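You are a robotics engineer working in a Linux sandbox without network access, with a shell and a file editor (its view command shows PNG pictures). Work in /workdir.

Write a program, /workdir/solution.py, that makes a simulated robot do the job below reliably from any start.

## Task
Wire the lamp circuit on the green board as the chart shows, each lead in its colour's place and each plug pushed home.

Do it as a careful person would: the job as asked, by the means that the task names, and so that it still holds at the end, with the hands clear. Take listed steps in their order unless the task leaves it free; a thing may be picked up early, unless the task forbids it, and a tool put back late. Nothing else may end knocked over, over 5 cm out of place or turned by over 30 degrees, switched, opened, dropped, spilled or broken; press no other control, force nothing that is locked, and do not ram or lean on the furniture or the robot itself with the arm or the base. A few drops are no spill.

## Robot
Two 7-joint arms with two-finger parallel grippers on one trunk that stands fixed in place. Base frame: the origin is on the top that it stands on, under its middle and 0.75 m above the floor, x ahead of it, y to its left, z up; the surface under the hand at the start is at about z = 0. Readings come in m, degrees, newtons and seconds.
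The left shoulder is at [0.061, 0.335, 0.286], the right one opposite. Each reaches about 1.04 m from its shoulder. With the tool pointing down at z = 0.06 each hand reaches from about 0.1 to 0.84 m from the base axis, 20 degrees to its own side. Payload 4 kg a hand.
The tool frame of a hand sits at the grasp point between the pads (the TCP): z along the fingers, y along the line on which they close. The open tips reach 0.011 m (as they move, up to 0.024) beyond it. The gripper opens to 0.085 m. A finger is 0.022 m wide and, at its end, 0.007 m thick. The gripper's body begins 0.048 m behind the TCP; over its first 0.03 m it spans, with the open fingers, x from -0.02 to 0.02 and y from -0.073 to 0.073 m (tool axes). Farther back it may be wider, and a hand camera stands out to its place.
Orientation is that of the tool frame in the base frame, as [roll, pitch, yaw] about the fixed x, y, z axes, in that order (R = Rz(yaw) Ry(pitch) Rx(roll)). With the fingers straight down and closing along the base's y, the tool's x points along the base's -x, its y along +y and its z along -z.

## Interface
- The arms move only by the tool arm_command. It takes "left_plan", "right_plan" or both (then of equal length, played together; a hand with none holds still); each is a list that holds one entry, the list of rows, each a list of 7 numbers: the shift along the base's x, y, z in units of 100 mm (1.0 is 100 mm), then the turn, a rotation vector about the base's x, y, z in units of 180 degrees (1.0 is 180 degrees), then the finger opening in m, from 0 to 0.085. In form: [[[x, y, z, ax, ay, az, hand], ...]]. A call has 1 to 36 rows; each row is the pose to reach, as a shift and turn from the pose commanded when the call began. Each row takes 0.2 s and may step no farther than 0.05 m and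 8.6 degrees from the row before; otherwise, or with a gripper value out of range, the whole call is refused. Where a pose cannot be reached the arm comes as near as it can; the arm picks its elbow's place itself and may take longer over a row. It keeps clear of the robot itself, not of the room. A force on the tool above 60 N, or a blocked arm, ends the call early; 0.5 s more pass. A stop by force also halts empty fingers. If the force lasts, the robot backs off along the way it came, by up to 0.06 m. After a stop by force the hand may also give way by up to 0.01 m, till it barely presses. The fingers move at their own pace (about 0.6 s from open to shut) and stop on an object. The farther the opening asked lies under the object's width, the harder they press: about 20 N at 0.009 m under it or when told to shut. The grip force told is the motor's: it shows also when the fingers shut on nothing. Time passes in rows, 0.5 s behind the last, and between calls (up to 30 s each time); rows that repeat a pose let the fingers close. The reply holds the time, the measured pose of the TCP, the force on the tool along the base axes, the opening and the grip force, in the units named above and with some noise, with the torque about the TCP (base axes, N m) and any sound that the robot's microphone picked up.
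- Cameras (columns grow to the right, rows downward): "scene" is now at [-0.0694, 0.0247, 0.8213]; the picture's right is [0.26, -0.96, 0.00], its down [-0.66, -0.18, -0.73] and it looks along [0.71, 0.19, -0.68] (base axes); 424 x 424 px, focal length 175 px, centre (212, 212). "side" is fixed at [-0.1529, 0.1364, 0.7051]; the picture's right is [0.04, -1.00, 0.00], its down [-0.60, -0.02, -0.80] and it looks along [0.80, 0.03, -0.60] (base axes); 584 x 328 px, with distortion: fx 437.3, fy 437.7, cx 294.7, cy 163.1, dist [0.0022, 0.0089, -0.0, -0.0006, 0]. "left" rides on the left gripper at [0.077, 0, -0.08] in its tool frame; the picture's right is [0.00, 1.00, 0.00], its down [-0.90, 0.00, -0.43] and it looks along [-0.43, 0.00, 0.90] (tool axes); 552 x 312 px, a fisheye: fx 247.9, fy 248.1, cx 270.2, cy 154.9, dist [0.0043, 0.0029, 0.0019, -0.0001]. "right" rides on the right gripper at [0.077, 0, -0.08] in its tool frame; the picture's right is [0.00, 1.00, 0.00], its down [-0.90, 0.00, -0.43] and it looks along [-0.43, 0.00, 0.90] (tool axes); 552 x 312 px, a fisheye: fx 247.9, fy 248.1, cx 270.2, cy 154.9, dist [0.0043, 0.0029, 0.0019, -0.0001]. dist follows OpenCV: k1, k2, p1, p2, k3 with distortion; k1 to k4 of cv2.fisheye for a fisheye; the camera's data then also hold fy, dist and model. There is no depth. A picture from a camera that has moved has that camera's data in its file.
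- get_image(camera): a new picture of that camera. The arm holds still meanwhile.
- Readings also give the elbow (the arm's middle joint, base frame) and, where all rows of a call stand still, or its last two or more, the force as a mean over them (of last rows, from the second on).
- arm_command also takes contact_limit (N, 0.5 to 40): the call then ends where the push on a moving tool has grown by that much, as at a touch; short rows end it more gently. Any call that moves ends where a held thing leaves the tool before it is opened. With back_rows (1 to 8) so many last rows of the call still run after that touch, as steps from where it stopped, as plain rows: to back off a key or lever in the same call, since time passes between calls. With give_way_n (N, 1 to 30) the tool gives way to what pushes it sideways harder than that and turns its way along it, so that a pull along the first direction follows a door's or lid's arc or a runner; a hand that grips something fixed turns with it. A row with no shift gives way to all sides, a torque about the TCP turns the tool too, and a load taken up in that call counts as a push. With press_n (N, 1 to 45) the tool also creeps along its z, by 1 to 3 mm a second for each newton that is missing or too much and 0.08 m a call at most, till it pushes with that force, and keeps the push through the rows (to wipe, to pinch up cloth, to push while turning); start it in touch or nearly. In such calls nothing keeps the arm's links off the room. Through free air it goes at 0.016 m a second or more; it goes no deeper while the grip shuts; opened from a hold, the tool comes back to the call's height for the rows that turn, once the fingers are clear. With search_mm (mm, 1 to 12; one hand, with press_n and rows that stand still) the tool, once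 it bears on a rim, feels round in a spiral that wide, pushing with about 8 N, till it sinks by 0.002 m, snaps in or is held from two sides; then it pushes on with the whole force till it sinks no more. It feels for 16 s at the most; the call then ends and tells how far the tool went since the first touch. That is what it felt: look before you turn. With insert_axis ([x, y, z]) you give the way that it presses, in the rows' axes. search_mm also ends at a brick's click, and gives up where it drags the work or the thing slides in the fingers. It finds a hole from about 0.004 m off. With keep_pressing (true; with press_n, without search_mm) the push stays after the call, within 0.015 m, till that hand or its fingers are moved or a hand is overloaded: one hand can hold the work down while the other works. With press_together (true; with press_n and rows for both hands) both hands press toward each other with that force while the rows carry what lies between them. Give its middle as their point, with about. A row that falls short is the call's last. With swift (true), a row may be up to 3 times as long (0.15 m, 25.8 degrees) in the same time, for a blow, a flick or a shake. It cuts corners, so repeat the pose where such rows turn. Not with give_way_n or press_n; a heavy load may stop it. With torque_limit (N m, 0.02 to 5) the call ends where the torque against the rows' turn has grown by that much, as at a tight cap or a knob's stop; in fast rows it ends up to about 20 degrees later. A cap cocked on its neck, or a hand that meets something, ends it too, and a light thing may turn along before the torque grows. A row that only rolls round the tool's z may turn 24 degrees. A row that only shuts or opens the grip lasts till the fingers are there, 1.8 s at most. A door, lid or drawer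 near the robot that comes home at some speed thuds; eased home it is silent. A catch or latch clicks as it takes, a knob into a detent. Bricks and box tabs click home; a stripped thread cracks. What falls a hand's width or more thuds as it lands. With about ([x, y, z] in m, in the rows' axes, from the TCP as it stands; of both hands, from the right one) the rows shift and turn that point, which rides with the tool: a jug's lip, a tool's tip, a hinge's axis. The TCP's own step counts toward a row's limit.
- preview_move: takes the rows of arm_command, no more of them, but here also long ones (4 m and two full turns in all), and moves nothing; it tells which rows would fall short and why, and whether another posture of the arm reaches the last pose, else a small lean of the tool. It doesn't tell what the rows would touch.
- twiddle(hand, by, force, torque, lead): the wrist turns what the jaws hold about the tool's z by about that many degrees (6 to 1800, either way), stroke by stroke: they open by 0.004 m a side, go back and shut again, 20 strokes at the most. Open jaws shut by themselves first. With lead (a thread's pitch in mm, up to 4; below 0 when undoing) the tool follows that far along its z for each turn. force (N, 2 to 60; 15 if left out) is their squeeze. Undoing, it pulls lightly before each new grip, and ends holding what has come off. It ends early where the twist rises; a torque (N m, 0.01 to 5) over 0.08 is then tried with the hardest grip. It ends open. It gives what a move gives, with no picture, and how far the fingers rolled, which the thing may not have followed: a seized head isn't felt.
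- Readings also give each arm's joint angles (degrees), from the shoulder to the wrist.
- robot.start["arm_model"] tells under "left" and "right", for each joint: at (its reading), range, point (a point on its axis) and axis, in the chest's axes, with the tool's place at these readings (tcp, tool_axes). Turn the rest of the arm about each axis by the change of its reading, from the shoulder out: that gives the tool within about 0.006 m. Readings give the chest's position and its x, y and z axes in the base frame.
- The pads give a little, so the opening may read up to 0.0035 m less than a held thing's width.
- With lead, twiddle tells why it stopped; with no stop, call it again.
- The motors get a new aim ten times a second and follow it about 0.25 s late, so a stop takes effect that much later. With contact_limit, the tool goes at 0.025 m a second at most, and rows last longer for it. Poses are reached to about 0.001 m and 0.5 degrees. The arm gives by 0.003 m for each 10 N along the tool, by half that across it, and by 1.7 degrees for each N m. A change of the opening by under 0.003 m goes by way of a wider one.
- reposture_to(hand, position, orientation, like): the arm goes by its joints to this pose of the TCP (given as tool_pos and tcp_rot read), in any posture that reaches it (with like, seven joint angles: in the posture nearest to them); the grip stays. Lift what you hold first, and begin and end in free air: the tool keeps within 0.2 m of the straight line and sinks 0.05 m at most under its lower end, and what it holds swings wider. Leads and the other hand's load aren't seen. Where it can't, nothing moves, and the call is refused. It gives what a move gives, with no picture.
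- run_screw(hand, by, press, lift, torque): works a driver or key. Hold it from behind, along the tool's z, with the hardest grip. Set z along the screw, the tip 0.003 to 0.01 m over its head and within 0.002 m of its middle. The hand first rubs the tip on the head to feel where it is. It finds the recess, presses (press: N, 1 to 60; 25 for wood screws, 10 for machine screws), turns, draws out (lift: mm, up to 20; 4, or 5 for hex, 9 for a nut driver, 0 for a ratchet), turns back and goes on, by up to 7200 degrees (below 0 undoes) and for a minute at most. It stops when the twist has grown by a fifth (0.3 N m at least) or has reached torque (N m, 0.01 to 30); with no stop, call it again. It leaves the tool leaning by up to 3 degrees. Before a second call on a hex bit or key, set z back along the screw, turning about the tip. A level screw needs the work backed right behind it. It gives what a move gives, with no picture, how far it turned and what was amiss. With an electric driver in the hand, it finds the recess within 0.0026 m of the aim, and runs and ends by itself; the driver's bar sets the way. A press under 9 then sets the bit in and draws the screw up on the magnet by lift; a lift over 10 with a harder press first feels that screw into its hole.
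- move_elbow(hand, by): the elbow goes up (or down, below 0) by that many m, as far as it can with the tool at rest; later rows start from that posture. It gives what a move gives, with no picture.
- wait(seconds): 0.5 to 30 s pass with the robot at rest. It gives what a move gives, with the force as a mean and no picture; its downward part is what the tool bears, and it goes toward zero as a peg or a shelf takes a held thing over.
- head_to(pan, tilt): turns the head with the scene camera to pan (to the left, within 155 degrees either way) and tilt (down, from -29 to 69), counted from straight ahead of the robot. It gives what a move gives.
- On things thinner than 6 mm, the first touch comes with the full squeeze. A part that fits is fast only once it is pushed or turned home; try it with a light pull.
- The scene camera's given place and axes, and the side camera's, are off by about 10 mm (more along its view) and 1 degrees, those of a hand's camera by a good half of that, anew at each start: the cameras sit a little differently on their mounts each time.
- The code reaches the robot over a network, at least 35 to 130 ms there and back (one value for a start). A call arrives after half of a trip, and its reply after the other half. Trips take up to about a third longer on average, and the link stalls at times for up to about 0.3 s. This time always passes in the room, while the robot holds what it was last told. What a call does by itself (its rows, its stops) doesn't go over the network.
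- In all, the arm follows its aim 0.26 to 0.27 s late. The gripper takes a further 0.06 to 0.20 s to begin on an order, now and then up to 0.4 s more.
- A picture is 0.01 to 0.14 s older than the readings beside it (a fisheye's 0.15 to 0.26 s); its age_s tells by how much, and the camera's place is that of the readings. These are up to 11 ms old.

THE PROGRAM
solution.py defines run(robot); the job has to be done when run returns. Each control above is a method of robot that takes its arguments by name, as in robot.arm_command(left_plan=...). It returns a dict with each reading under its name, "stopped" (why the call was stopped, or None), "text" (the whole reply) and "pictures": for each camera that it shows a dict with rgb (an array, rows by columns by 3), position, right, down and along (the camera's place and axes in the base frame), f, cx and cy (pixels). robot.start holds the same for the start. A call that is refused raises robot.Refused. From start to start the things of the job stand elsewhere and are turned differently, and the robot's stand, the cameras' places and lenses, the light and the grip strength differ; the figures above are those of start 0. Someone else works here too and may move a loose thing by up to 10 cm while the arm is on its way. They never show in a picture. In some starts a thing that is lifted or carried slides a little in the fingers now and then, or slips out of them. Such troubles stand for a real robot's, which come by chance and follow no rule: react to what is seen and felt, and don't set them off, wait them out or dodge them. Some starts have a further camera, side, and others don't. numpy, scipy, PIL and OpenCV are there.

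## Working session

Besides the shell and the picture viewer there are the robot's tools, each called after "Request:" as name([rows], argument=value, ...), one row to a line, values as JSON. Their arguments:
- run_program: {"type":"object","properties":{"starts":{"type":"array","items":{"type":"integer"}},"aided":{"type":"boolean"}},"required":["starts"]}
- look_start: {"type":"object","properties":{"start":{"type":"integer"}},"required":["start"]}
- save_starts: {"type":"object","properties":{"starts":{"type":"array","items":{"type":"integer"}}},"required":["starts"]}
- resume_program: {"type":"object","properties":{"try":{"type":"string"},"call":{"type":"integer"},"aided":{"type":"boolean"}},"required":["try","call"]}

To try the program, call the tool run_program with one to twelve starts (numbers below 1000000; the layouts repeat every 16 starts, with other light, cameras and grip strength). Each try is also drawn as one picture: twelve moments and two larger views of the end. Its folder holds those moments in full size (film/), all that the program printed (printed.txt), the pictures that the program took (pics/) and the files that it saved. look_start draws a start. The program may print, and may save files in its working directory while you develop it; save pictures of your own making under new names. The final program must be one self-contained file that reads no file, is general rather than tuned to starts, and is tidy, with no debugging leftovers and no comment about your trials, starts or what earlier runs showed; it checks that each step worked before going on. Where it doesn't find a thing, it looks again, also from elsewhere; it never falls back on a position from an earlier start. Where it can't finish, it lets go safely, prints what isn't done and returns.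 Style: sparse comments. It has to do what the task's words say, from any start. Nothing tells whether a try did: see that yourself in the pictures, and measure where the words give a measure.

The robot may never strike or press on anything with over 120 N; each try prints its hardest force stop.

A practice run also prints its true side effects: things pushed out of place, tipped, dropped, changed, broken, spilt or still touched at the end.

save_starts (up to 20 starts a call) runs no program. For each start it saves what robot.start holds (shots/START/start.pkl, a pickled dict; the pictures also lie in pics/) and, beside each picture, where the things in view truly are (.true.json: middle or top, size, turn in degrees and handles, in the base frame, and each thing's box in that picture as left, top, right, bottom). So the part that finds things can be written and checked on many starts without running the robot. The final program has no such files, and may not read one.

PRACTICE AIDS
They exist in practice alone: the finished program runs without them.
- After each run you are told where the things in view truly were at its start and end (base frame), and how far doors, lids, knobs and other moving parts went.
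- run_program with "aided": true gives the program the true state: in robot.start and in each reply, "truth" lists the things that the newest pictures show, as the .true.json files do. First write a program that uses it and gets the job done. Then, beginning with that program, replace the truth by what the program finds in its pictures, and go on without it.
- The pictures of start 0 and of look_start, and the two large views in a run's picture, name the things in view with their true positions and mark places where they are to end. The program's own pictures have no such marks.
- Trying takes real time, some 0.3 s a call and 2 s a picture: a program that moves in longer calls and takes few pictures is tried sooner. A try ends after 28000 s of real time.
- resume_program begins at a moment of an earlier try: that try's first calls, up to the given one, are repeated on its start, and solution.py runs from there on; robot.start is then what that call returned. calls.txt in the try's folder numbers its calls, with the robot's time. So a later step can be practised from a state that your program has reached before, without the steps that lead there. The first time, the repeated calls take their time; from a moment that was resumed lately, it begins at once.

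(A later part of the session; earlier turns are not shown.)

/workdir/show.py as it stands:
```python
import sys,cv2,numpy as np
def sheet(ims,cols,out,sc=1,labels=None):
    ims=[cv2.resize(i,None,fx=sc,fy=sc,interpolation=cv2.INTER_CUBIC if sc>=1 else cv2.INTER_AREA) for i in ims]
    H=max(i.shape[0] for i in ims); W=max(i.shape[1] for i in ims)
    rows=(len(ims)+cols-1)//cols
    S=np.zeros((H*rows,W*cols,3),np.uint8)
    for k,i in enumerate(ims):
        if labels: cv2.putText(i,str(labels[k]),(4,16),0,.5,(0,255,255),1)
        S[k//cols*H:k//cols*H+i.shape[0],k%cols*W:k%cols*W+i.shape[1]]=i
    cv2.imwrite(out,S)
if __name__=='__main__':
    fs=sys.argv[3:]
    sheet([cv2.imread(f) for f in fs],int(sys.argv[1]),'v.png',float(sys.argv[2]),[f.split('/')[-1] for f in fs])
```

Request:
run_program(starts=[240,241,242,243,244,245,246,247,248,249,250,251])

```text
start 240: the program ran to its end; ended at 493 s after 253 calls; force stops 0; side effects: none; picture: runs/040_start240/film.png
truly, at the start (base frame, m): red lead middle [0.683, 0.278, 0.003]; red plug middle [0.545, 0.118, 0.006], turned -76.0 degrees; red plug middle [0.822, 0.439, 0.006], turned -79.0 degrees; yellow lead middle [0.533, 0.177, 0.003]; yellow plug middle [0.396, 0.015, 0.006], turned -100.0 degrees; yellow plug middle [0.67, 0.339, 0.006], turned -106.0 degrees; blue lead middle [0.541, 0.29, 0.003]; blue plug middle [0.402, 0.13, 0.006], turned -126.0 degrees; blue plug middle [0.68, 0.45, 0.006], turned -64.0 degrees; slide switch middle [0.412, 0.403, 0.044], slid to 0.0 (shut 0.0, open 0.014); wiring chart middle [0.237, 0.558, 0.133], turned 43.0 degrees; circuit board middle [0.44, 0.39, 0.033], turned 42.0 degrees
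truly, at the end (base frame, m): red lead middle [0.37, 0.331, 0.08]; red plug middle [0.349, 0.29, 0.045], turned -139.0 degrees; red plug middle [0.455, 0.322, 0.045], turned 85.0 degrees; yellow lead middle [0.499, 0.447, 0.115]; yellow plug middle [0.499, 0.363, 0.045], turned -95.0 degrees; yellow plug middle [0.532, 0.406, 0.045], turned 165.0 degrees; blue lead middle [0.485, 0.363, 0.089]; blue plug middle [0.384, 0.252, 0.045], turned -95.0 degrees; blue plug middle [0.574, 0.444, 0.045], turned 105.0 degrees; slide switch middle [0.413, 0.403, 0.044], slid to 0.0 (shut 0.0, open 0.014); circuit board middle [0.44, 0.39, 0.033], turned 42.0 degrees
truly, parts that move: slide switch slides from 0 (shut) to 14 (open) mm: 0 at the start, 0 to 0 on the way, 0 at the end
All six plugs are home.

start 241: the program ran to its end; ended at 436 s after 210 calls; force stops 0; side effects: none; picture: runs/040_start241/film.png
truly, at the start (base frame, m): red lead middle [0.638, 0.263, 0.003]; red plug middle [0.484, 0.118, 0.006], turned -82.0 degrees; red plug middle [0.793, 0.408, 0.006], turned -86.0 degrees; yellow lead middle [0.68, 0.37, 0.003]; yellow plug middle [0.529, 0.222, 0.006], turned -105.0 degrees; yellow plug middle [0.832, 0.518, 0.006], turned -111.0 degrees; blue lead middle [0.573, 0.376, 0.003]; blue plug middle [0.423, 0.226, 0.006], turned -130.0 degrees; blue plug middle [0.723, 0.526, 0.006], turned -68.0 degrees; wiring chart middle [0.267, 0.562, 0.133], turned 44.0 degrees; circuit board middle [0.478, 0.443, 0.033], turned 46.0 degrees
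truly, at the end (base frame, m): red lead middle [0.418, 0.42, 0.103]; red plug middle [0.393, 0.338, 0.045], turned -95.0 degrees; red plug middle [0.497, 0.377, 0.045], turned 84.0 degrees; yellow lead middle [0.511, 0.5, 0.081]; yellow plug middle [0.539, 0.42, 0.045], turned -94.0 degrees; yellow plug middle [0.568, 0.465, 0.045], turned 85.0 degrees; blue lead middle [0.488, 0.434, 0.109]; blue plug middle [0.431, 0.302, 0.045], turned -5.0 degrees; blue plug middle [0.608, 0.506, 0.045], turned 105.0 degrees; slide switch middle [0.45, 0.454, 0.044], slid to 0.0 (shut 0.0, open 0.014); circuit board middle [0.478, 0.443, 0.033], turned 46.0 degrees
truly, parts that move: slide switch slides from 0 (shut) to 14 (open) mm: 0 at the start, 0 to 0 on the way, 0 at the end
All six plugs are home.

start 242: the program ran to its end; ended at 426 s after 218 calls; force stops 0; side effects: none; picture: runs/040_start242/film.png
truly, at the start (base frame, m): red lead middle [0.601, 0.23, 0.003]; red plug middle [0.417, 0.124, 0.006], turned -158.0 degrees; red plug middle [0.785, 0.336, 0.006], turned 179.0 degrees; yellow lead middle [0.629, 0.259, 0.004]; yellow plug middle [0.483, 0.111, 0.006], turned 156.0 degrees; yellow plug middle [0.772, 0.412, 0.006], turned -58.0 degrees; blue lead middle [0.595, 0.325, 0.003]; blue plug middle [0.432, 0.191, 0.006], turned -136.0 degrees; blue plug middle [0.759, 0.46, 0.006], turned -74.0 degrees; wiring chart middle [0.295, 0.61, 0.133], turned 42.0 degrees; slide switch middle [0.515, 0.484, 0.044], slid to 0.0 (shut 0.0, open 0.014); circuit board middle [0.542, 0.471, 0.033], turned 41.0 degrees
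truly, at the end (base frame, m): red lead middle [0.47, 0.443, 0.115]; red plug middle [0.448, 0.373, 0.045], turned -50.0 degrees; red plug middle [0.555, 0.402, 0.045], turned 85.0 degrees; yellow lead middle [0.648, 0.499, 0.135]; yellow plug middle [0.6, 0.442, 0.045], turned -94.0 degrees; yellow plug middle [0.634, 0.484, 0.045], turned -64.0 degrees; blue lead middle [0.594, 0.44, 0.085]; blue plug middle [0.482, 0.334, 0.045], turned -95.0 degrees; blue plug middle [0.677, 0.521, 0.045], turned 100.0 degrees; slide switch middle [0.515, 0.484, 0.044], slid to 0.0 (shut 0.0, open 0.014); circuit board middle [0.542, 0.471, 0.033], turned 41.0 degrees
truly, parts that move: slide switch slides from 0 (shut) to 14 (open) mm: 0 at the start, 0 to 0 on the way, 0 at the end
All six plugs are home.

start 243: the program ran to its end; ended at 653 s after 403 calls; force stops 0; side effects: none; picture: runs/040_start243/film.png
truly, at the start (base frame, m): red lead middle [0.486, 0.184, 0.003]; red plug middle [0.304, 0.074, 0.006], turned -86.0 degrees; red plug middle [0.667, 0.293, 0.006], turned -125.0 degrees; yellow lead middle [0.605, 0.285, 0.003]; yellow plug middle [0.448, 0.143, 0.007], turned -135.0 degrees; yellow plug middle [0.761, 0.428, 0.006], turned 160.0 degrees; blue lead middle [0.538, 0.318, 0.003]; blue plug middle [0.401, 0.156, 0.006], turned -133.0 degrees; blue plug middle [0.674, 0.48, 0.006], turned -60.0 degrees; wiring chart middle [0.305, 0.608, 0.133], turned 40.0 degrees; slide switch middle [0.411, 0.401, 0.044], slid to 0.0 (shut 0.0, open 0.014); circuit board middle [0.44, 0.392, 0.033], turned 50.0 degrees
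truly, at the end (base frame, m): red lead middle [0.423, 0.366, 0.121]; red plug middle [0.363, 0.281, 0.045], turned -93.0 degrees; red plug middle [0.464, 0.327, 0.045], turned 85.0 degrees; yellow lead middle [0.495, 0.457, 0.123]; yellow plug middle [0.502, 0.373, 0.045], turned -93.0 degrees; yellow plug middle [0.528, 0.421, 0.045], turned 170.0 degrees; blue lead middle [0.459, 0.38, 0.122]; blue plug middle [0.403, 0.248, 0.045], turned -5.0 degrees; blue plug middle [0.565, 0.464, 0.045], turned 111.0 degrees; slide switch middle [0.411, 0.401, 0.044], slid to 0.0 (shut 0.0, open 0.014); circuit board middle [0.44, 0.392, 0.033], turned 50.0 degrees
truly, parts that move: slide switch slides from 0 (shut) to 14 (open) mm: 0 at the start, 0 to 0 on the way, 0 at the end
Trying again: the pin did not find socket -.
All six plugs are home.

start 244: the program ran to its end; ended at 405 s after 199 calls; force stops 0; side effects: none; picture: runs/040_start244/film.png
truly, at the start (base frame, m): red lead middle [0.573, 0.163, 0.003]; red plug middle [0.415, 0.022, 0.006], turned -83.0 degrees; red plug middle [0.731, 0.305, 0.006], turned -87.0 degrees; yellow lead middle [0.53, 0.261, 0.004]; yellow plug middle [0.35, 0.148, 0.006], turned 152.0 degrees; yellow plug middle [0.711, 0.37, 0.006], turned 126.0 degrees; blue lead middle [0.531, 0.258, 0.003]; blue plug middle [0.386, 0.104, 0.006], turned -150.0 degrees; blue plug middle [0.677, 0.412, 0.006], turned -66.0 degrees; wiring chart middle [0.329, 0.585, 0.133], turned 41.0 degrees; slide switch middle [0.459, 0.406, 0.044], slid to 0.0 (shut 0.0, open 0.014); circuit board middle [0.488, 0.396, 0.033], turned 48.0 degrees
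truly, at the end (base frame, m): red lead middle [0.46, 0.375, 0.115]; red plug middle [0.405, 0.289, 0.045], turned -94.0 degrees; red plug middle [0.508, 0.33, 0.045], turned 85.0 degrees; yellow lead middle [0.554, 0.431, 0.14]; yellow plug middle [0.549, 0.374, 0.045], turned -94.0 degrees; yellow plug middle [0.577, 0.42, 0.045], turned 125.0 degrees; blue lead middle [0.539, 0.373, 0.086]; blue plug middle [0.444, 0.253, 0.045], turned -95.0 degrees; blue plug middle [0.616, 0.462, 0.045], turned 111.0 degrees; slide switch middle [0.459, 0.406, 0.044], slid to 0.0 (shut 0.0, open 0.014); circuit board middle [0.488, 0.396, 0.033], turned 48.0 degrees
truly, parts that move: slide switch slides from 0 (shut) to 14 (open) mm: 0 at the start, 0 to 0 on the way, 0 at the end
All six plugs are home.

start 245: the program ran to its end; ended at 418 s after 202 calls; force stops 0; side effects: none; picture: runs/040_start245/film.png
truly, at the start (base frame, m): red lead middle [0.634, 0.231, 0.003]; red plug middle [0.475, 0.092, 0.006], turned -80.0 degrees; red plug middle [0.791, 0.372, 0.006], turned -79.0 degrees; yellow lead middle [0.563, 0.174, 0.004]; yellow plug middle [0.394, 0.047, 0.006], turned 158.0 degrees; yellow plug middle [0.741, 0.288, 0.006], turned -151.0 degrees; blue lead middle [0.533, 0.278, 0.003]; blue plug middle [0.376, 0.135, 0.006], turned -133.0 degrees; blue plug middle [0.69, 0.42, 0.006], turned -71.0 degrees; wiring chart middle [0.314, 0.586, 0.133], turned 50.0 degrees; slide switch middle [0.406, 0.39, 0.044], slid to 0.0 (shut 0.0, open 0.014); circuit board middle [0.435, 0.381, 0.033], turned 48.0 degrees
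truly, at the end (base frame, m): red lead middle [0.379, 0.358, 0.098]; red plug middle [0.354, 0.272, 0.045], turned -95.0 degrees; red plug middle [0.456, 0.315, 0.045], turned 85.0 degrees; yellow lead middle [0.515, 0.451, 0.105]; yellow plug middle [0.496, 0.359, 0.045], turned -93.0 degrees; yellow plug middle [0.524, 0.405, 0.045], turned 125.0 degrees; blue lead middle [0.481, 0.36, 0.085]; blue plug middle [0.392, 0.237, 0.045], turned -96.0 degrees; blue plug middle [0.562, 0.448, 0.045], turned 109.0 degrees; slide switch middle [0.406, 0.39, 0.044], slid to 0.0 (shut 0.0, open 0.014); circuit board middle [0.435, 0.381, 0.033], turned 48.0 degrees
truly, parts that move: slide switch slides from 0 (shut) to 14 (open) mm: 0 at the start, 0 to 0 on the way, 0 at the end
All six plugs are home.

start 246: the program ran to its end; ended at 401 s after 197 calls; force stops 0; side effects: none; picture: runs/040_start246/film.png
truly, at the start (base frame, m): red lead middle [0.663, 0.292, 0.003]; red plug middle [0.501, 0.155, 0.006], turned -85.0 degrees; red plug middle [0.826, 0.428, 0.006], turned -89.0 degrees; yellow lead middle [0.542, 0.215, 0.003]; yellow plug middle [0.389, 0.069, 0.006], turned -106.0 degrees; yellow plug middle [0.695, 0.362, 0.006], turned -112.0 degrees; blue lead middle [0.581, 0.294, 0.003]; blue plug middle [0.42, 0.156, 0.006], turned -134.0 degrees; blue plug middle [0.741, 0.433, 0.006], turned -72.0 degrees; slide switch middle [0.424, 0.39, 0.044], slid to 0.0 (shut 0.0, open 0.014); circuit board middle [0.451, 0.377, 0.033], turned 41.0 degrees; wiring chart middle [0.29, 0.612, 0.133], turned 56.0 degrees
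truly, at the end (base frame, m): red lead middle [0.414, 0.361, 0.08]; red plug middle [0.357, 0.279, 0.045], turned 175.0 degrees; red plug middle [0.464, 0.309, 0.045], turned 85.0 degrees; yellow lead middle [0.504, 0.428, 0.121]; yellow plug middle [0.509, 0.348, 0.045], turned -95.0 degrees; yellow plug middle [0.543, 0.391, 0.045], turned 165.0 degrees; blue lead middle [0.467, 0.362, 0.121]; blue plug middle [0.392, 0.24, 0.045], turned -50.0 degrees; blue plug middle [0.586, 0.428, 0.045], turned 101.0 degrees; slide switch middle [0.424, 0.39, 0.044], slid to 0.0 (shut 0.0, open 0.014); circuit board middle [0.451, 0.377, 0.033], turned 41.0 degrees
truly, parts that move: slide switch slides from 0 (shut) to 14 (open) mm: 0 at the start, 0 to 0 on the way, 0 at the end
All six plugs are home.

start 247: the program ran to its end; ended at 392 s after 194 calls; force stops 0; side effects: none; picture: runs/040_start247/film.png
truly, at the start (base frame, m): red lead middle [0.704, 0.313, 0.003]; red plug middle [0.556, 0.162, 0.006], turned -79.0 degrees; red plug middle [0.852, 0.464, 0.006], turned -83.0 degrees; yellow lead middle [0.643, 0.32, 0.003]; yellow plug middle [0.494, 0.17, 0.006], turned -104.0 degrees; yellow plug middle [0.793, 0.471, 0.006], turned -110.0 degrees; blue lead middle [0.563, 0.292, 0.003]; blue plug middle [0.408, 0.147, 0.006], turned -132.0 degrees; blue plug middle [0.718, 0.436, 0.006], turned -70.0 degrees; wiring chart middle [0.253, 0.556, 0.133], turned 48.0 degrees; circuit board middle [0.537, 0.448, 0.033], turned 43.0 degrees
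truly, at the end (base frame, m): red lead middle [0.477, 0.427, 0.105]; red plug middle [0.447, 0.347, 0.045], turned -95.0 degrees; red plug middle [0.553, 0.38, 0.045], turned 85.0 degrees; yellow lead middle [0.571, 0.501, 0.081]; yellow plug middle [0.596, 0.421, 0.045], turned -94.0 degrees; yellow plug middle [0.628, 0.464, 0.045], turned 84.0 degrees; blue lead middle [0.581, 0.421, 0.087]; blue plug middle [0.482, 0.309, 0.045], turned -96.0 degrees; blue plug middle [0.67, 0.503, 0.045], turned 105.0 degrees; slide switch middle [0.509, 0.46, 0.044], slid to 0.0 (shut 0.0, open 0.014); circuit board middle [0.537, 0.448, 0.033], turned 43.0 degrees
truly, parts that move: slide switch slides from 0 (shut) to 14 (open) mm: 0 at the start, 0 to 0 on the way, 0 at the end
All six plugs are home.

start 248: the program ran to its end; ended at 435 s after 207 calls; force stops 0; side effects: none; picture: runs/040_start248/film.png
truly, at the start (base frame, m): red lead middle [0.728, 0.287, 0.003]; red plug middle [0.581, 0.134, 0.006], turned -79.0 degrees; red plug middle [0.875, 0.44, 0.006], turned -83.0 degrees; yellow lead middle [0.58, 0.321, 0.004]; yellow plug middle [0.388, 0.231, 0.006], turned -117.0 degrees; yellow plug middle [0.765, 0.421, 0.006], turned 130.0 degrees; blue lead middle [0.648, 0.413, 0.003]; blue plug middle [0.537, 0.236, 0.006], turned -70.0 degrees; blue plug middle [0.758, 0.591, 0.006], turned -62.0 degrees; wiring chart middle [0.293, 0.557, 0.133], turned 43.0 degrees; slide switch middle [0.505, 0.473, 0.044], slid to 0.0 (shut 0.0, open 0.014); circuit board middle [0.534, 0.465, 0.033], turned 51.0 degrees
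truly, at the end (base frame, m): red lead middle [0.479, 0.439, 0.091]; red plug middle [0.46, 0.351, 0.045], turned -95.0 degrees; red plug middle [0.56, 0.4, 0.045], turned 86.0 degrees; yellow lead middle [0.566, 0.489, 0.123]; yellow plug middle [0.597, 0.447, 0.045], turned -93.0 degrees; yellow plug middle [0.622, 0.495, 0.045], turned 77.0 degrees; blue lead middle [0.557, 0.448, 0.126]; blue plug middle [0.501, 0.319, 0.045], turned -5.0 degrees; blue plug middle [0.658, 0.539, 0.045], turned 110.0 degrees; slide switch middle [0.505, 0.472, 0.044], slid to 0.0 (shut 0.0, open 0.014); circuit board middle [0.535, 0.464, 0.033], turned 52.0 degrees
truly, parts that move: slide switch slides from 0 (shut) to 14 (open) mm: 0 at the start, 0 to 0 on the way, 0 at the end
All six plugs are home.

start 249: the program ran to its end; ended at 540 s after 263 calls; force stops 0; side effects: none; picture: runs/040_start249/film.png
truly, at the start (base frame, m): red lead middle [0.668, 0.256, 0.003]; red plug middle [0.519, 0.105, 0.006], turned -79.0 degrees; red plug middle [0.816, 0.408, 0.006], turned -83.0 degrees; yellow lead middle [0.622, 0.288, 0.003]; yellow plug middle [0.481, 0.13, 0.006], turned -101.0 degrees; yellow plug middle [0.763, 0.446, 0.006], turned -107.0 degrees; blue lead middle [0.618, 0.376, 0.003]; blue plug middle [0.455, 0.24, 0.006], turned 21.0 degrees; blue plug middle [0.781, 0.511, 0.006], turned -73.0 degrees; wiring chart middle [0.287, 0.555, 0.133], turned 42.0 degrees; slide switch middle [0.516, 0.486, 0.044], slid to 0.0 (shut 0.0, open 0.014); circuit board middle [0.546, 0.478, 0.033], turned 51.0 degrees
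truly, at the end (base frame, m): red lead middle [0.488, 0.45, 0.1]; red plug middle [0.47, 0.365, 0.045], turned -94.0 degrees; red plug middle [0.57, 0.413, 0.045], turned 86.0 degrees; yellow lead middle [0.601, 0.547, 0.108]; yellow plug middle [0.608, 0.459, 0.045], turned -95.0 degrees; yellow plug middle [0.634, 0.507, 0.045], turned 160.0 degrees; blue lead middle [0.594, 0.458, 0.086]; blue plug middle [0.511, 0.332, 0.045], turned -95.0 degrees; blue plug middle [0.67, 0.551, 0.045], turned 111.0 degrees; slide switch middle [0.516, 0.486, 0.044], slid to 0.0 (shut 0.0, open 0.014); circuit board middle [0.546, 0.478, 0.033], turned 51.0 degrees
truly, parts that move: slide switch slides from 0 (shut) to 14 (open) mm: 0 at the start, 0 to 0 on the way, 0 at the end
Trying again: the fingers shut to 0 mm, not on the plug alone.
Trying again: the fingers shut to 0 mm, not on the plug alone.
All six plugs are home.

start 250: the program ran to its end; ended at 450 s after 218 calls; force stops 0; side effects: none; picture: runs/040_start250/film.png
truly, at the start (base frame, m): red lead middle [0.668, 0.234, 0.003]; red plug middle [0.524, 0.078, 0.006], turned -78.0 degrees; red plug middle [0.812, 0.389, 0.006], turned -82.0 degrees; yellow lead middle [0.642, 0.305, 0.003]; yellow plug middle [0.502, 0.146, 0.006], turned -101.0 degrees; yellow plug middle [0.782, 0.464, 0.006], turned -107.0 degrees; blue lead middle [0.599, 0.34, 0.003]; blue plug middle [0.461, 0.179, 0.006], turned -126.0 degrees; blue plug middle [0.736, 0.502, 0.006], turned -63.0 degrees; slide switch middle [0.483, 0.43, 0.044], slid to 0.0 (shut 0.0, open 0.014); circuit board middle [0.511, 0.42, 0.033], turned 48.0 degrees; wiring chart middle [0.257, 0.574, 0.133],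 turned 57.0 degrees
truly, at the end (base frame, m): red lead middle [0.45, 0.397, 0.092]; red plug middle [0.429, 0.313, 0.045], turned -94.0 degrees; red plug middle [0.532, 0.354, 0.045], turned 85.0 degrees; yellow lead middle [0.567, 0.485, 0.108]; yellow plug middle [0.572, 0.398, 0.045], turned -94.0 degrees; yellow plug middle [0.601, 0.444, 0.045], turned 165.0 degrees; blue lead middle [0.557, 0.395, 0.087]; blue plug middle [0.467, 0.278, 0.045], turned -95.0 degrees; blue plug middle [0.64, 0.486, 0.045], turned 110.0 degrees; slide switch middle [0.483, 0.43, 0.044], slid to -0.0 (shut 0.0, open 0.014); circuit board middle [0.511, 0.42, 0.033], turned 48.0 degrees
truly, parts that move: slide switch slides from 0 (shut) to 14 (open) mm: 0 at the start, 0 to 0 on the way, -0 at the end
All six plugs are home.

start 251: the program ran to its end; ended at 466 s after 216 calls; force stops 0; side effects: none; picture: runs/040_start251/film.png
truly, at the start (base frame, m): red lead middle [0.741, 0.347, 0.003]; red plug middle [0.579, 0.212, 0.006], turned 143.0 degrees; red plug middle [0.895, 0.491, 0.006], turned -66.0 degrees; yellow lead middle [0.683, 0.291, 0.003]; yellow plug middle [0.554, 0.123, 0.006], turned -90.0 degrees; yellow plug middle [0.81, 0.46, 0.006], turned -99.0 degrees; blue lead middle [0.646, 0.391, 0.003]; blue plug middle [0.52, 0.221, 0.006], turned -122.0 degrees; blue plug middle [0.772, 0.562, 0.006], turned -59.0 degrees; wiring chart middle [0.399, 0.598, 0.133], turned 45.0 degrees; slide switch middle [0.484, 0.431, 0.044], slid to 0.0 (shut 0.0, open 0.014); circuit board middle [0.512, 0.42, 0.033], turned 46.0 degrees
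truly, at the end (base frame, m): red lead middle [0.526, 0.36, 0.071]; red plug middle [0.426, 0.315, 0.045], turned 145.0 degrees; red plug middle [0.531, 0.353, 0.045], turned -4.0 degrees; yellow lead middle [0.615, 0.425, 0.048]; yellow plug middle [0.573, 0.396, 0.045], turned -95.0 degrees; yellow plug middle [0.603, 0.44, 0.045], turned 121.0 degrees; blue lead middle [0.518, 0.412, 0.099]; blue plug middle [0.464, 0.279, 0.045], turned -51.0 degrees; blue plug middle [0.643, 0.481, 0.045], turned 151.0 degrees; slide switch middle [0.484, 0.431, 0.044], slid to 0.0 (shut 0.0, open 0.014); circuit board middle [0.512, 0.42, 0.033], turned 46.0 degrees; wiring chart middle [0.399, 0.598, 0.133], turned 45.0 degrees
truly, parts that move: slide switch slides from 0 (shut) to 14 (open) mm: 0 at the start, 0 to 0 on the way, 0 at the end
All six plugs are home.
```

View /workdir/runs/040_start243/film.png

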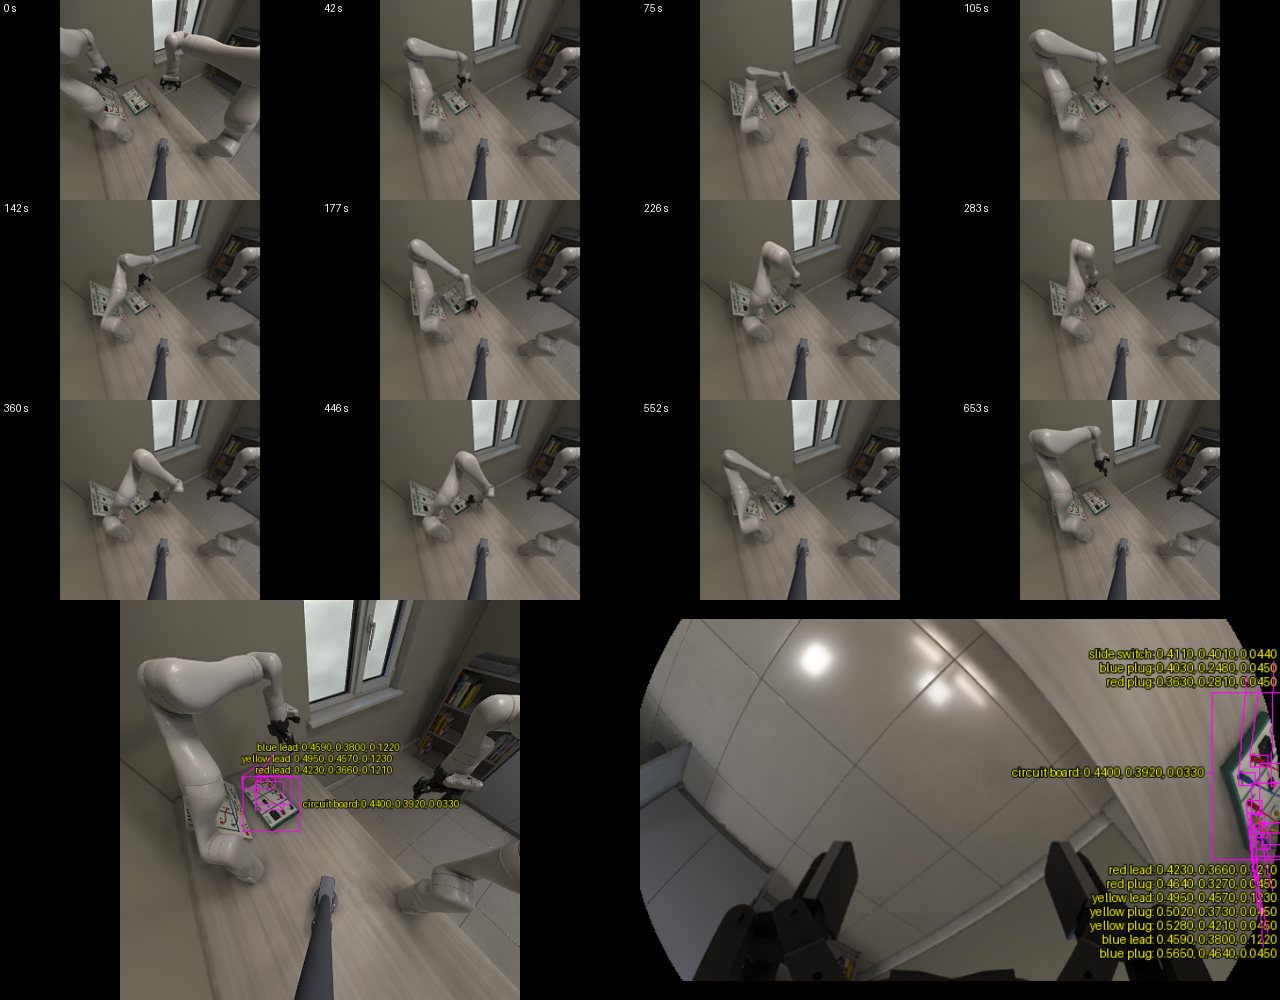

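View /workdir/runs/040_start249/film.png

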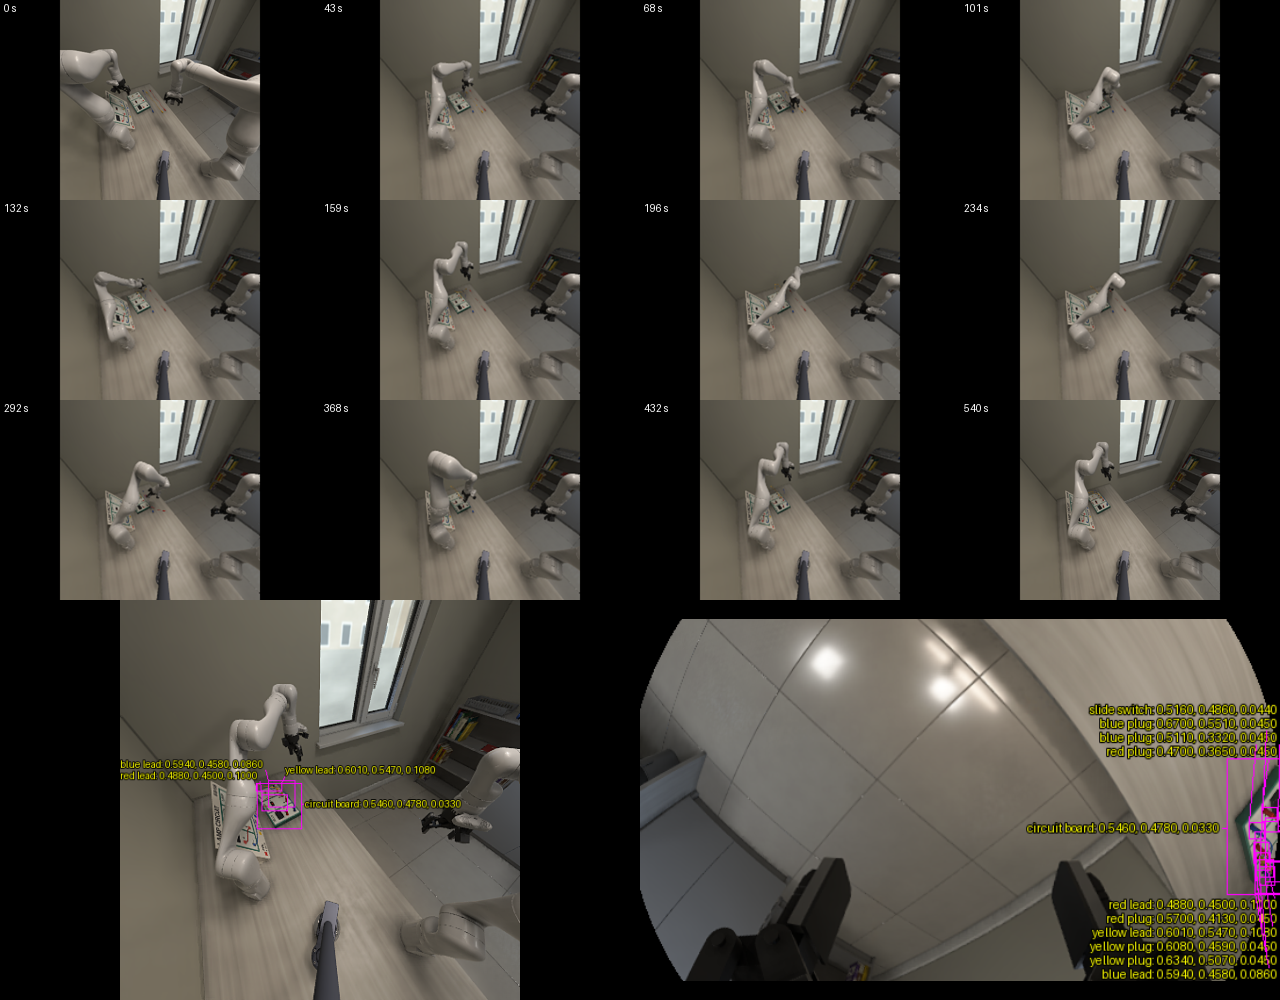

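```bash
cd /workdir && cp solution.py solution_clean_040.py && ls runs/040_start243 runs/040_start243/pics | head -40; cat pics.py; cat nn.sh; head -5 runs/040_start243/calls.txt | cut -c1-300
```

```text
runs/040_start243:
calls.txt
film
film.png
pics
printed.txt
solution.py

runs/040_start243/pics:
000_left.json
000_left.png
000_right.json
000_right.png
000_scene.json
000_scene.png
000_side.json
000_side.png
005_left.json
005_left.png
008_left.json
008_left.png
011_left.json
011_left.png
014_left.json
014_left.png
018_left.json
018_left.png
020_left.json
020_left.png
023_left.json
023_left.png
025_left.json
025_left.png
030_left.json
030_left.png
036_left.json
036_left.png
039_left.json
039_left.png
041_left.json
import sys,pickle,cv2,numpy as np
from show import sheet
def load(d):
    L=pickle.load(open(d+'/log.pkl','rb'))
    for e in L:
        p=e[2]['pictures'][e[1]]
        if p['rgb'].ndim<3: p['rgb']=cv2.imdecode(p['rgb'],1)
    return L
if __name__=='__main__':
    C={}; ims=[]; d=None; lab=[]
    for a in sys.argv[3:]:
        if '/' in a: d=a; C[d]=load(d); continue
        e=C[d][int(a)]; ims.append((255*(e[2]['pictures'][e[1]]['rgb'][:,:,::-1]/255)**.75).astype(np.uint8)); lab.append(d.split('start')[-1]+':'+a)
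    sheet(ims,int(sys.argv[1]),'v.png',float(sys.argv[2]),lab)
# notes without the routine lines
grep -v -e '^  seen' -e '^board' -e '^aim' -e '^hold' -e '^again' -e '^chart' -e '^survey' $1/notes.txt | awk '/^   #/{ if ($0 ~ /pic/) {p=$NF; next}; if ($0 !~ /stopped|reach|heard/) next} {print "["p"]", $0}' | cut -c1-${2:-200}
1 4.3 s arm_command
2 22.6 s arm_command
3 25.2 s arm_command
4 25.2 s get_image
5 31.3 s arm_command
```

```bash
cd /workdir && ls runs/040_start243/pics/*left.png | xargs -n1 basename | tr '\n' ' '; echo; ls runs/040_start249/pics/*left.png | xargs -n1 basename | tr '\n' ' '; echo; cat runs/040_start243/pics/030_left.json; cat show.py | head -30; awk '{printf "%s:%s:%s ", $1,$2,substr($4,1,3)}' runs/040_start243/calls.txt
```

```text
000_left.png 005_left.png 008_left.png 011_left.png 014_left.png 018_left.png 020_left.png 023_left.png 025_left.png 030_left.png 036_left.png 039_left.png 041_left.png 043_left.png 051_left.png 055_left.png 058_left.png 060_left.png 065_left.png 071_left.png 074_left.png 076_left.png 078_left.png 088_left.png 093_left.png 095_left.png 098_left.png 102_left.png 108_left.png 112_left.png 114_left.png 116_left.png 123_left.png 126_left.png 129_left.png 131_left.png 135_left.png 141_left.png 145_left.png 147_left.png 149_left.png 156_left.png 159_left.png 161_left.png 164_left.png 168_left.png 173_left.png 177_left.png 179_left.png 181_left.png 190_left.png 193_left.png 196_left.png 198_left.png 202_left.png 207_left.png 210_left.png 212_left.png 214_left.png 219_left.png 225_left.png 231_left.png 236_left.png 241_left.png 247_left.png 252_left.png 257_left.png 262_left.png 268_left.png 273_left.png 278_left.png 283_left.png 289_left.png 294_left.png 299_left.png 304_left.png 310_left.png 315_left.png 320_left.png 325_left.png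 331_left.png 336_left.png 341_left.png 346_left.png 354_left.png 356_left.png 358_left.png 362_left.png 368_left.png 370_left.png 372_left.png 374_left.png 379_left.png 384_left.png 390_left.png 395_left.png 400_left.png 405_left.png 410_left.png 415_left.png 421_left.png 426_left.png 431_left.png 437_left.png 440_left.png 444_left.png 
000_left.png 005_left.png 008_left.png 011_left.png 014_left.png 018_left.png 020_left.png 023_left.png 026_left.png 032_left.png 038_left.png 041_left.png 043_left.png 045_left.png 054_left.png 058_left.png 061_left.png 063_left.png 071_left.png 082_left.png 084_left.png 087_left.png 094_left.png 100_left.png 104_left.png 106_left.png 108_left.png 116_left.png 121_left.png 123_left.png 125_left.png 130_left.png 139_left.png 143_left.png 145_left.png 149_left.png 155_left.png 159_left.png 161_left.png 163_left.png 170_left.png 173_left.png 175_left.png 177_left.png 183_left.png 188_left.png 191_left.png 193_left.png 195_left.png 201_left.png 205_left.png 207_left.png 209_left.png 213_left.png 219_left.png 221_left.png 223_left.png 226_left.png 228_left.png 234_left.png 239_left.png 241_left.png 243_left.png 247_left.png 252_left.png 256_left.png 258_left.png 260_left.png 267_left.png 271_left.png 274_left.png 277_left.png 280_left.png 283_left.png 286_left.png 292_left.png 297_left.png 300_left.png 
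{"position": [0.4705, 0.1646, 0.1556], "right": [-0.6605, 0.7508, -0.0017], "down": [0.6828, 0.5996, -0.4174], "along": [-0.3124, -0.2769, -0.9087], "f": 247.9, "cx": 270.2, "cy": 154.9, "fy": 248.1, "dist": [0.0043, 0.0029, 0.0019, -0.0001], "model": "fisheye", "age_s": 0.25}import sys,cv2,numpy as np
def sheet(ims,cols,out,sc=1,labels=None):
    ims=[cv2.resize(i,None,fx=sc,fy=sc,interpolation=cv2.INTER_CUBIC if sc>=1 else cv2.INTER_AREA) for i in ims]
    H=max(i.shape[0] for i in ims); W=max(i.shape[1] for i in ims)
    rows=(len(ims)+cols-1)//cols
    S=np.zeros((H*rows,W*cols,3),np.uint8)
    for k,i in enumerate(ims):
        if labels: cv2.putText(i,str(labels[k]),(4,16),0,.5,(0,255,255),1)
        S[k//cols*H:k//cols*H+i.shape[0],k%cols*W:k%cols*W+i.shape[1]]=i
    cv2.imwrite(out,S)
if __name__=='__main__':
    fs=sys.argv[3:]
    sheet([cv2.imread(f) for f in fs],int(sys.argv[1]),'v.png',float(sys.argv[2]),[f.split('/')[-1] for f in fs])
1:4.3:arm 2:22.6:arm 3:25.2:arm 4:25.2:get 5:31.3:arm 6:31.3:get 7:36.9:arm 8:37.0:get 9:42.3:arm 10:42.4:get 11:46.0:arm 12:49.4:arm 13:49.5:get 14:53.9:arm 15:53.9:get 16:62.3:arm 17:62.3:get 18:65.0:arm 19:65.1:get 20:67.2:arm 21:69.0:arm 22:70.8:arm 23:70.8:get 24:72.9:arm 25:74.5:arm 26:76.1:arm 27:77.9:arm 28:77.9:get 29:86.2:arm 30:86.3:get 31:88.5:arm 32:88.5:get 33:90.5:arm 34:90.6:get 35:92.2:arm 36:94.6:arm 37:98.7:arm 38:100.5:arm 39:102.2:arm 40:102.3:get 41:104.7:arm 42:107.8:arm 43:107.9:get 44:115.4:arm 45:115.4:get 46:118.0:arm 47:118.1:get 48:120.2:arm 49:121.9:arm 50:123.7:arm 51:123.8:get 52:125.8:arm 53:127.6:arm 54:129.2:arm 55:131.0:arm 56:131.1:get 57:141.6:arm 58:141.6:get 59:143.8:arm 60:143.9:get 61:145.8:arm 62:145.9:get 63:147.5:arm 64:149.7:arm 65:151.3:arm 66:155.4:arm 67:156.8:arm 68:158.4:arm 69:160.2:arm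 70:160.2:get 71:162.6:arm 72:164.9:arm 73:167.2:rep 74:167.3:get 75:174.5:arm 76:174.5:get 77:177.2:arm 78:177.3:get 79:179.4:arm 80:181.2:arm 81:183.0:arm 82:183.0:get 83:185.1:arm 84:187.1:arm 85:188.7:arm 86:190.4:arm 87:190.5:get 88:198.2:arm 89:198.9:arm 90:199.0:get 91:201.1:arm 92:201.2:get 93:203.2:arm 94:203.3:get 95:204.9:arm 96:207.5:arm 97:211.2:arm 98:212.8:arm 99:214.5:arm 100:214.6:get 101:216.9:arm 102:220.1:arm 103:220.2:get 104:226.2:arm 105:226.3:get 106:229.0:arm 107:229.1:get 108:231.3:arm 109:233.1:arm 110:234.9:arm 111:234.9:get 112:237.0:arm 113:238.9:arm 114:240.5:arm 115:242.3:arm 116:242.4:get 117:250.4:arm 118:253.3:arm 119:253.4:get 120:255.6:arm 121:255.6:get 122:257.6:arm 123:257.6:get 124:259.2:arm 125:261.6:arm 126:265.5:arm 127:267.0:arm 128:269.0:arm 129:269.1:get 130:271.4:arm 131:274.6:arm 132:274.6:get 133:280.6:arm 134:280.7:get 135:283.4:arm 136:283.4:get 137:285.6:arm 138:287.4:arm 139:289.2:arm 140:289.2:get 141:291.3:arm 142:293.6:arm 143:295.2:arm 144:297.0:arm 145:297.0:get 146:304.0:arm 147:306.8:arm 148:306.9:get 149:309.0:arm 150:309.1:get 151:311.1:arm 152:311.1:get 153:312.8:arm 154:315.0:arm 155:316.8:arm 156:321.0:arm 157:322.3:arm 158:323.9:arm 159:325.9:arm 160:325.9:get 161:328.5:arm 162:331.1:arm 163:331.2:get 164:337.9:arm 165:337.9:get 166:340.4:arm 167:340.4:get 168:342.6:arm 169:344.4:arm 170:346.2:arm 171:346.2:get 172:348.3:arm 173:350.1:arm 174:351.7:arm 175:353.5:arm 176:353.5:get 177:359.6:arm 178:359.9:get 179:362.1:arm 180:362.1:get 181:364.1:arm 182:364.2:get 183:365.9:arm 184:367.6:arm 185:369.0:arm 186:370.3:arm 187:370.4:get 188:371.9:arm 189:373.8:arm 190:375.1:arm 191:376.5:arm 192:377.9:arm 193:377.9:get 194:379.5:arm 195:381.2:arm 196:382.5:arm 197:383.9:arm 198:383.9:get 199:385.4:arm 200:387.0:arm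 201:388.3:arm 202:389.7:arm 203:389.7:get 204:391.2:arm 205:393.2:arm 206:394.6:arm 207:396.0:arm 208:396.0:get 209:397.5:arm 210:399.3:arm 211:400.6:arm 212:402.0:arm 213:402.0:get 214:403.5:arm 215:405.4:arm 216:406.5:arm 217:407.9:arm 218:408.0:get 219:409.4:arm 220:411.2:arm 221:412.5:arm 222:413.8:arm 223:413.9:get 224:415.4:arm 225:417.0:arm 226:418.4:arm 227:419.7:arm 228:419.8:get 229:421.3:arm 230:422.9:arm 231:424.1:arm 232:425.4:arm 233:425.5:get 234:427.0:arm 235:429.0:arm 236:430.5:arm 237:431.9:arm 238:431.9:get 239:433.4:arm 240:435.2:arm 241:436.6:arm 242:437.9:arm 243:438.0:get 244:439.5:arm 245:441.4:arm 246:442.6:arm 247:444.0:arm 248:444.1:get 249:445.6:arm 250:447.0:arm 251:448.4:arm 252:449.8:arm 253:449.8:get 254:451.3:arm 255:452.9:arm 256:454.1:arm 257:455.4:arm 258:455.5:get 259:457.0:arm 260:458.7:arm 261:459.9:arm 262:461.2:arm 263:461.3:get 264:462.8:arm 265:464.2:arm 266:465.5:arm 267:466.9:arm 268:466.9:get 269:468.4:arm 270:470.1:arm 271:471.5:arm 272:472.8:arm 273:472.9:get 274:474.4:arm 275:476.2:arm 276:477.4:arm 277:478.8:arm 278:478.8:get 279:480.3:arm 280:482.1:arm 281:483.4:arm 282:484.8:arm 283:484.8:get 284:486.3:arm 285:488.0:arm 286:489.3:arm 287:490.9:arm 288:490.9:get 289:492.4:arm 290:494.2:arm 291:495.4:arm 292:496.8:arm 293:496.8:get 294:498.4:arm 295:500.1:arm 296:501.4:arm 297:502.8:arm 298:502.8:get 299:504.3:arm 300:506.1:arm 301:507.3:arm 302:508.7:arm 303:508.7:get 304:510.3:arm 305:511.8:arm 306:513.1:arm 307:514.5:arm 308:514.5:get 309:521.4:arm 310:524.3:arm 311:525.9:arm 312:527.9:arm 313:530.3:arm 314:534.3:arm 315:534.3:get 316:539.9:arm 317:539.9:get 318:542.8:arm 319:542.9:get 320:544.9:arm 321:546.5:arm 322:548.3:arm 323:548.4:get 324:550.4:arm 325:552.0:arm 326:553.6:arm 327:555.4:arm 328:555.4:get 329:561.0:arm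 330:561.1:get 331:563.3:arm 332:563.3:get 333:565.3:arm 334:565.4:get 335:567.0:arm 336:568.5:arm 337:569.8:arm 338:571.2:arm 339:571.2:get 340:572.7:arm 341:574.5:arm 342:575.6:arm 343:577.0:arm 344:577.0:get 345:578.6:arm 346:580.2:arm 347:581.5:arm 348:582.9:arm 349:582.9:get 350:584.4:arm 351:585.7:arm 352:587.0:arm 353:588.3:arm 354:588.4:get 355:589.9:arm 356:591.6:arm 357:592.6:arm 358:594.0:arm 359:594.0:get 360:595.5:arm 361:597.1:arm 362:598.6:arm 363:600.0:arm 364:600.1:get 365:601.6:arm 366:603.1:arm 367:604.4:arm 368:605.8:arm 369:605.8:get 370:607.3:arm 371:608.7:arm 372:610.0:arm 373:611.3:arm 374:611.4:get 375:612.9:arm 376:614.6:arm 377:616.0:arm 378:617.4:arm 379:617.4:get 380:618.9:arm 381:620.4:arm 382:621.6:arm 383:623.0:arm 384:623.0:get 385:624.5:arm 386:625.9:arm 387:627.3:arm 388:628.6:arm 389:628.7:get 390:630.2:arm 391:632.6:arm 392:636.2:arm 393:637.8:arm 394:639.5:arm 395:639.6:get 396:642.0:arm 397:644.1:arm 398:644.2:get 399:646.5:arm 400:649.1:arm 401:649.1:get 402:651.2:arm 403:653.4:arm 
```

```bash
cd /workdir && P=runs/040_start243/pics; python3 show.py 3 1.0 $P/210_left.png $P/212_left.png $P/214_left.png $P/219_left.png $P/346_left.png $P/370_left.png $P/372_left.png $P/374_left.png $P/431_left.png $P/437_left.png $P/440_left.png $P/444_left.png; cp v.png v2.png;  P=runs/040_start249/pics; python3 show.py 3 1.0 $P/058_left.png $P/061_left.png $P/063_left.png $P/071_left.png $P/082_left.png $P/084_left.png $P/087_left.png $P/094_left.png $P/121_left.png $P/130_left.png $P/139_left.png $P/149_left.png $P/213_left.png $P/219_left.png $P/300_left.png
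```

```text
(no output)
```

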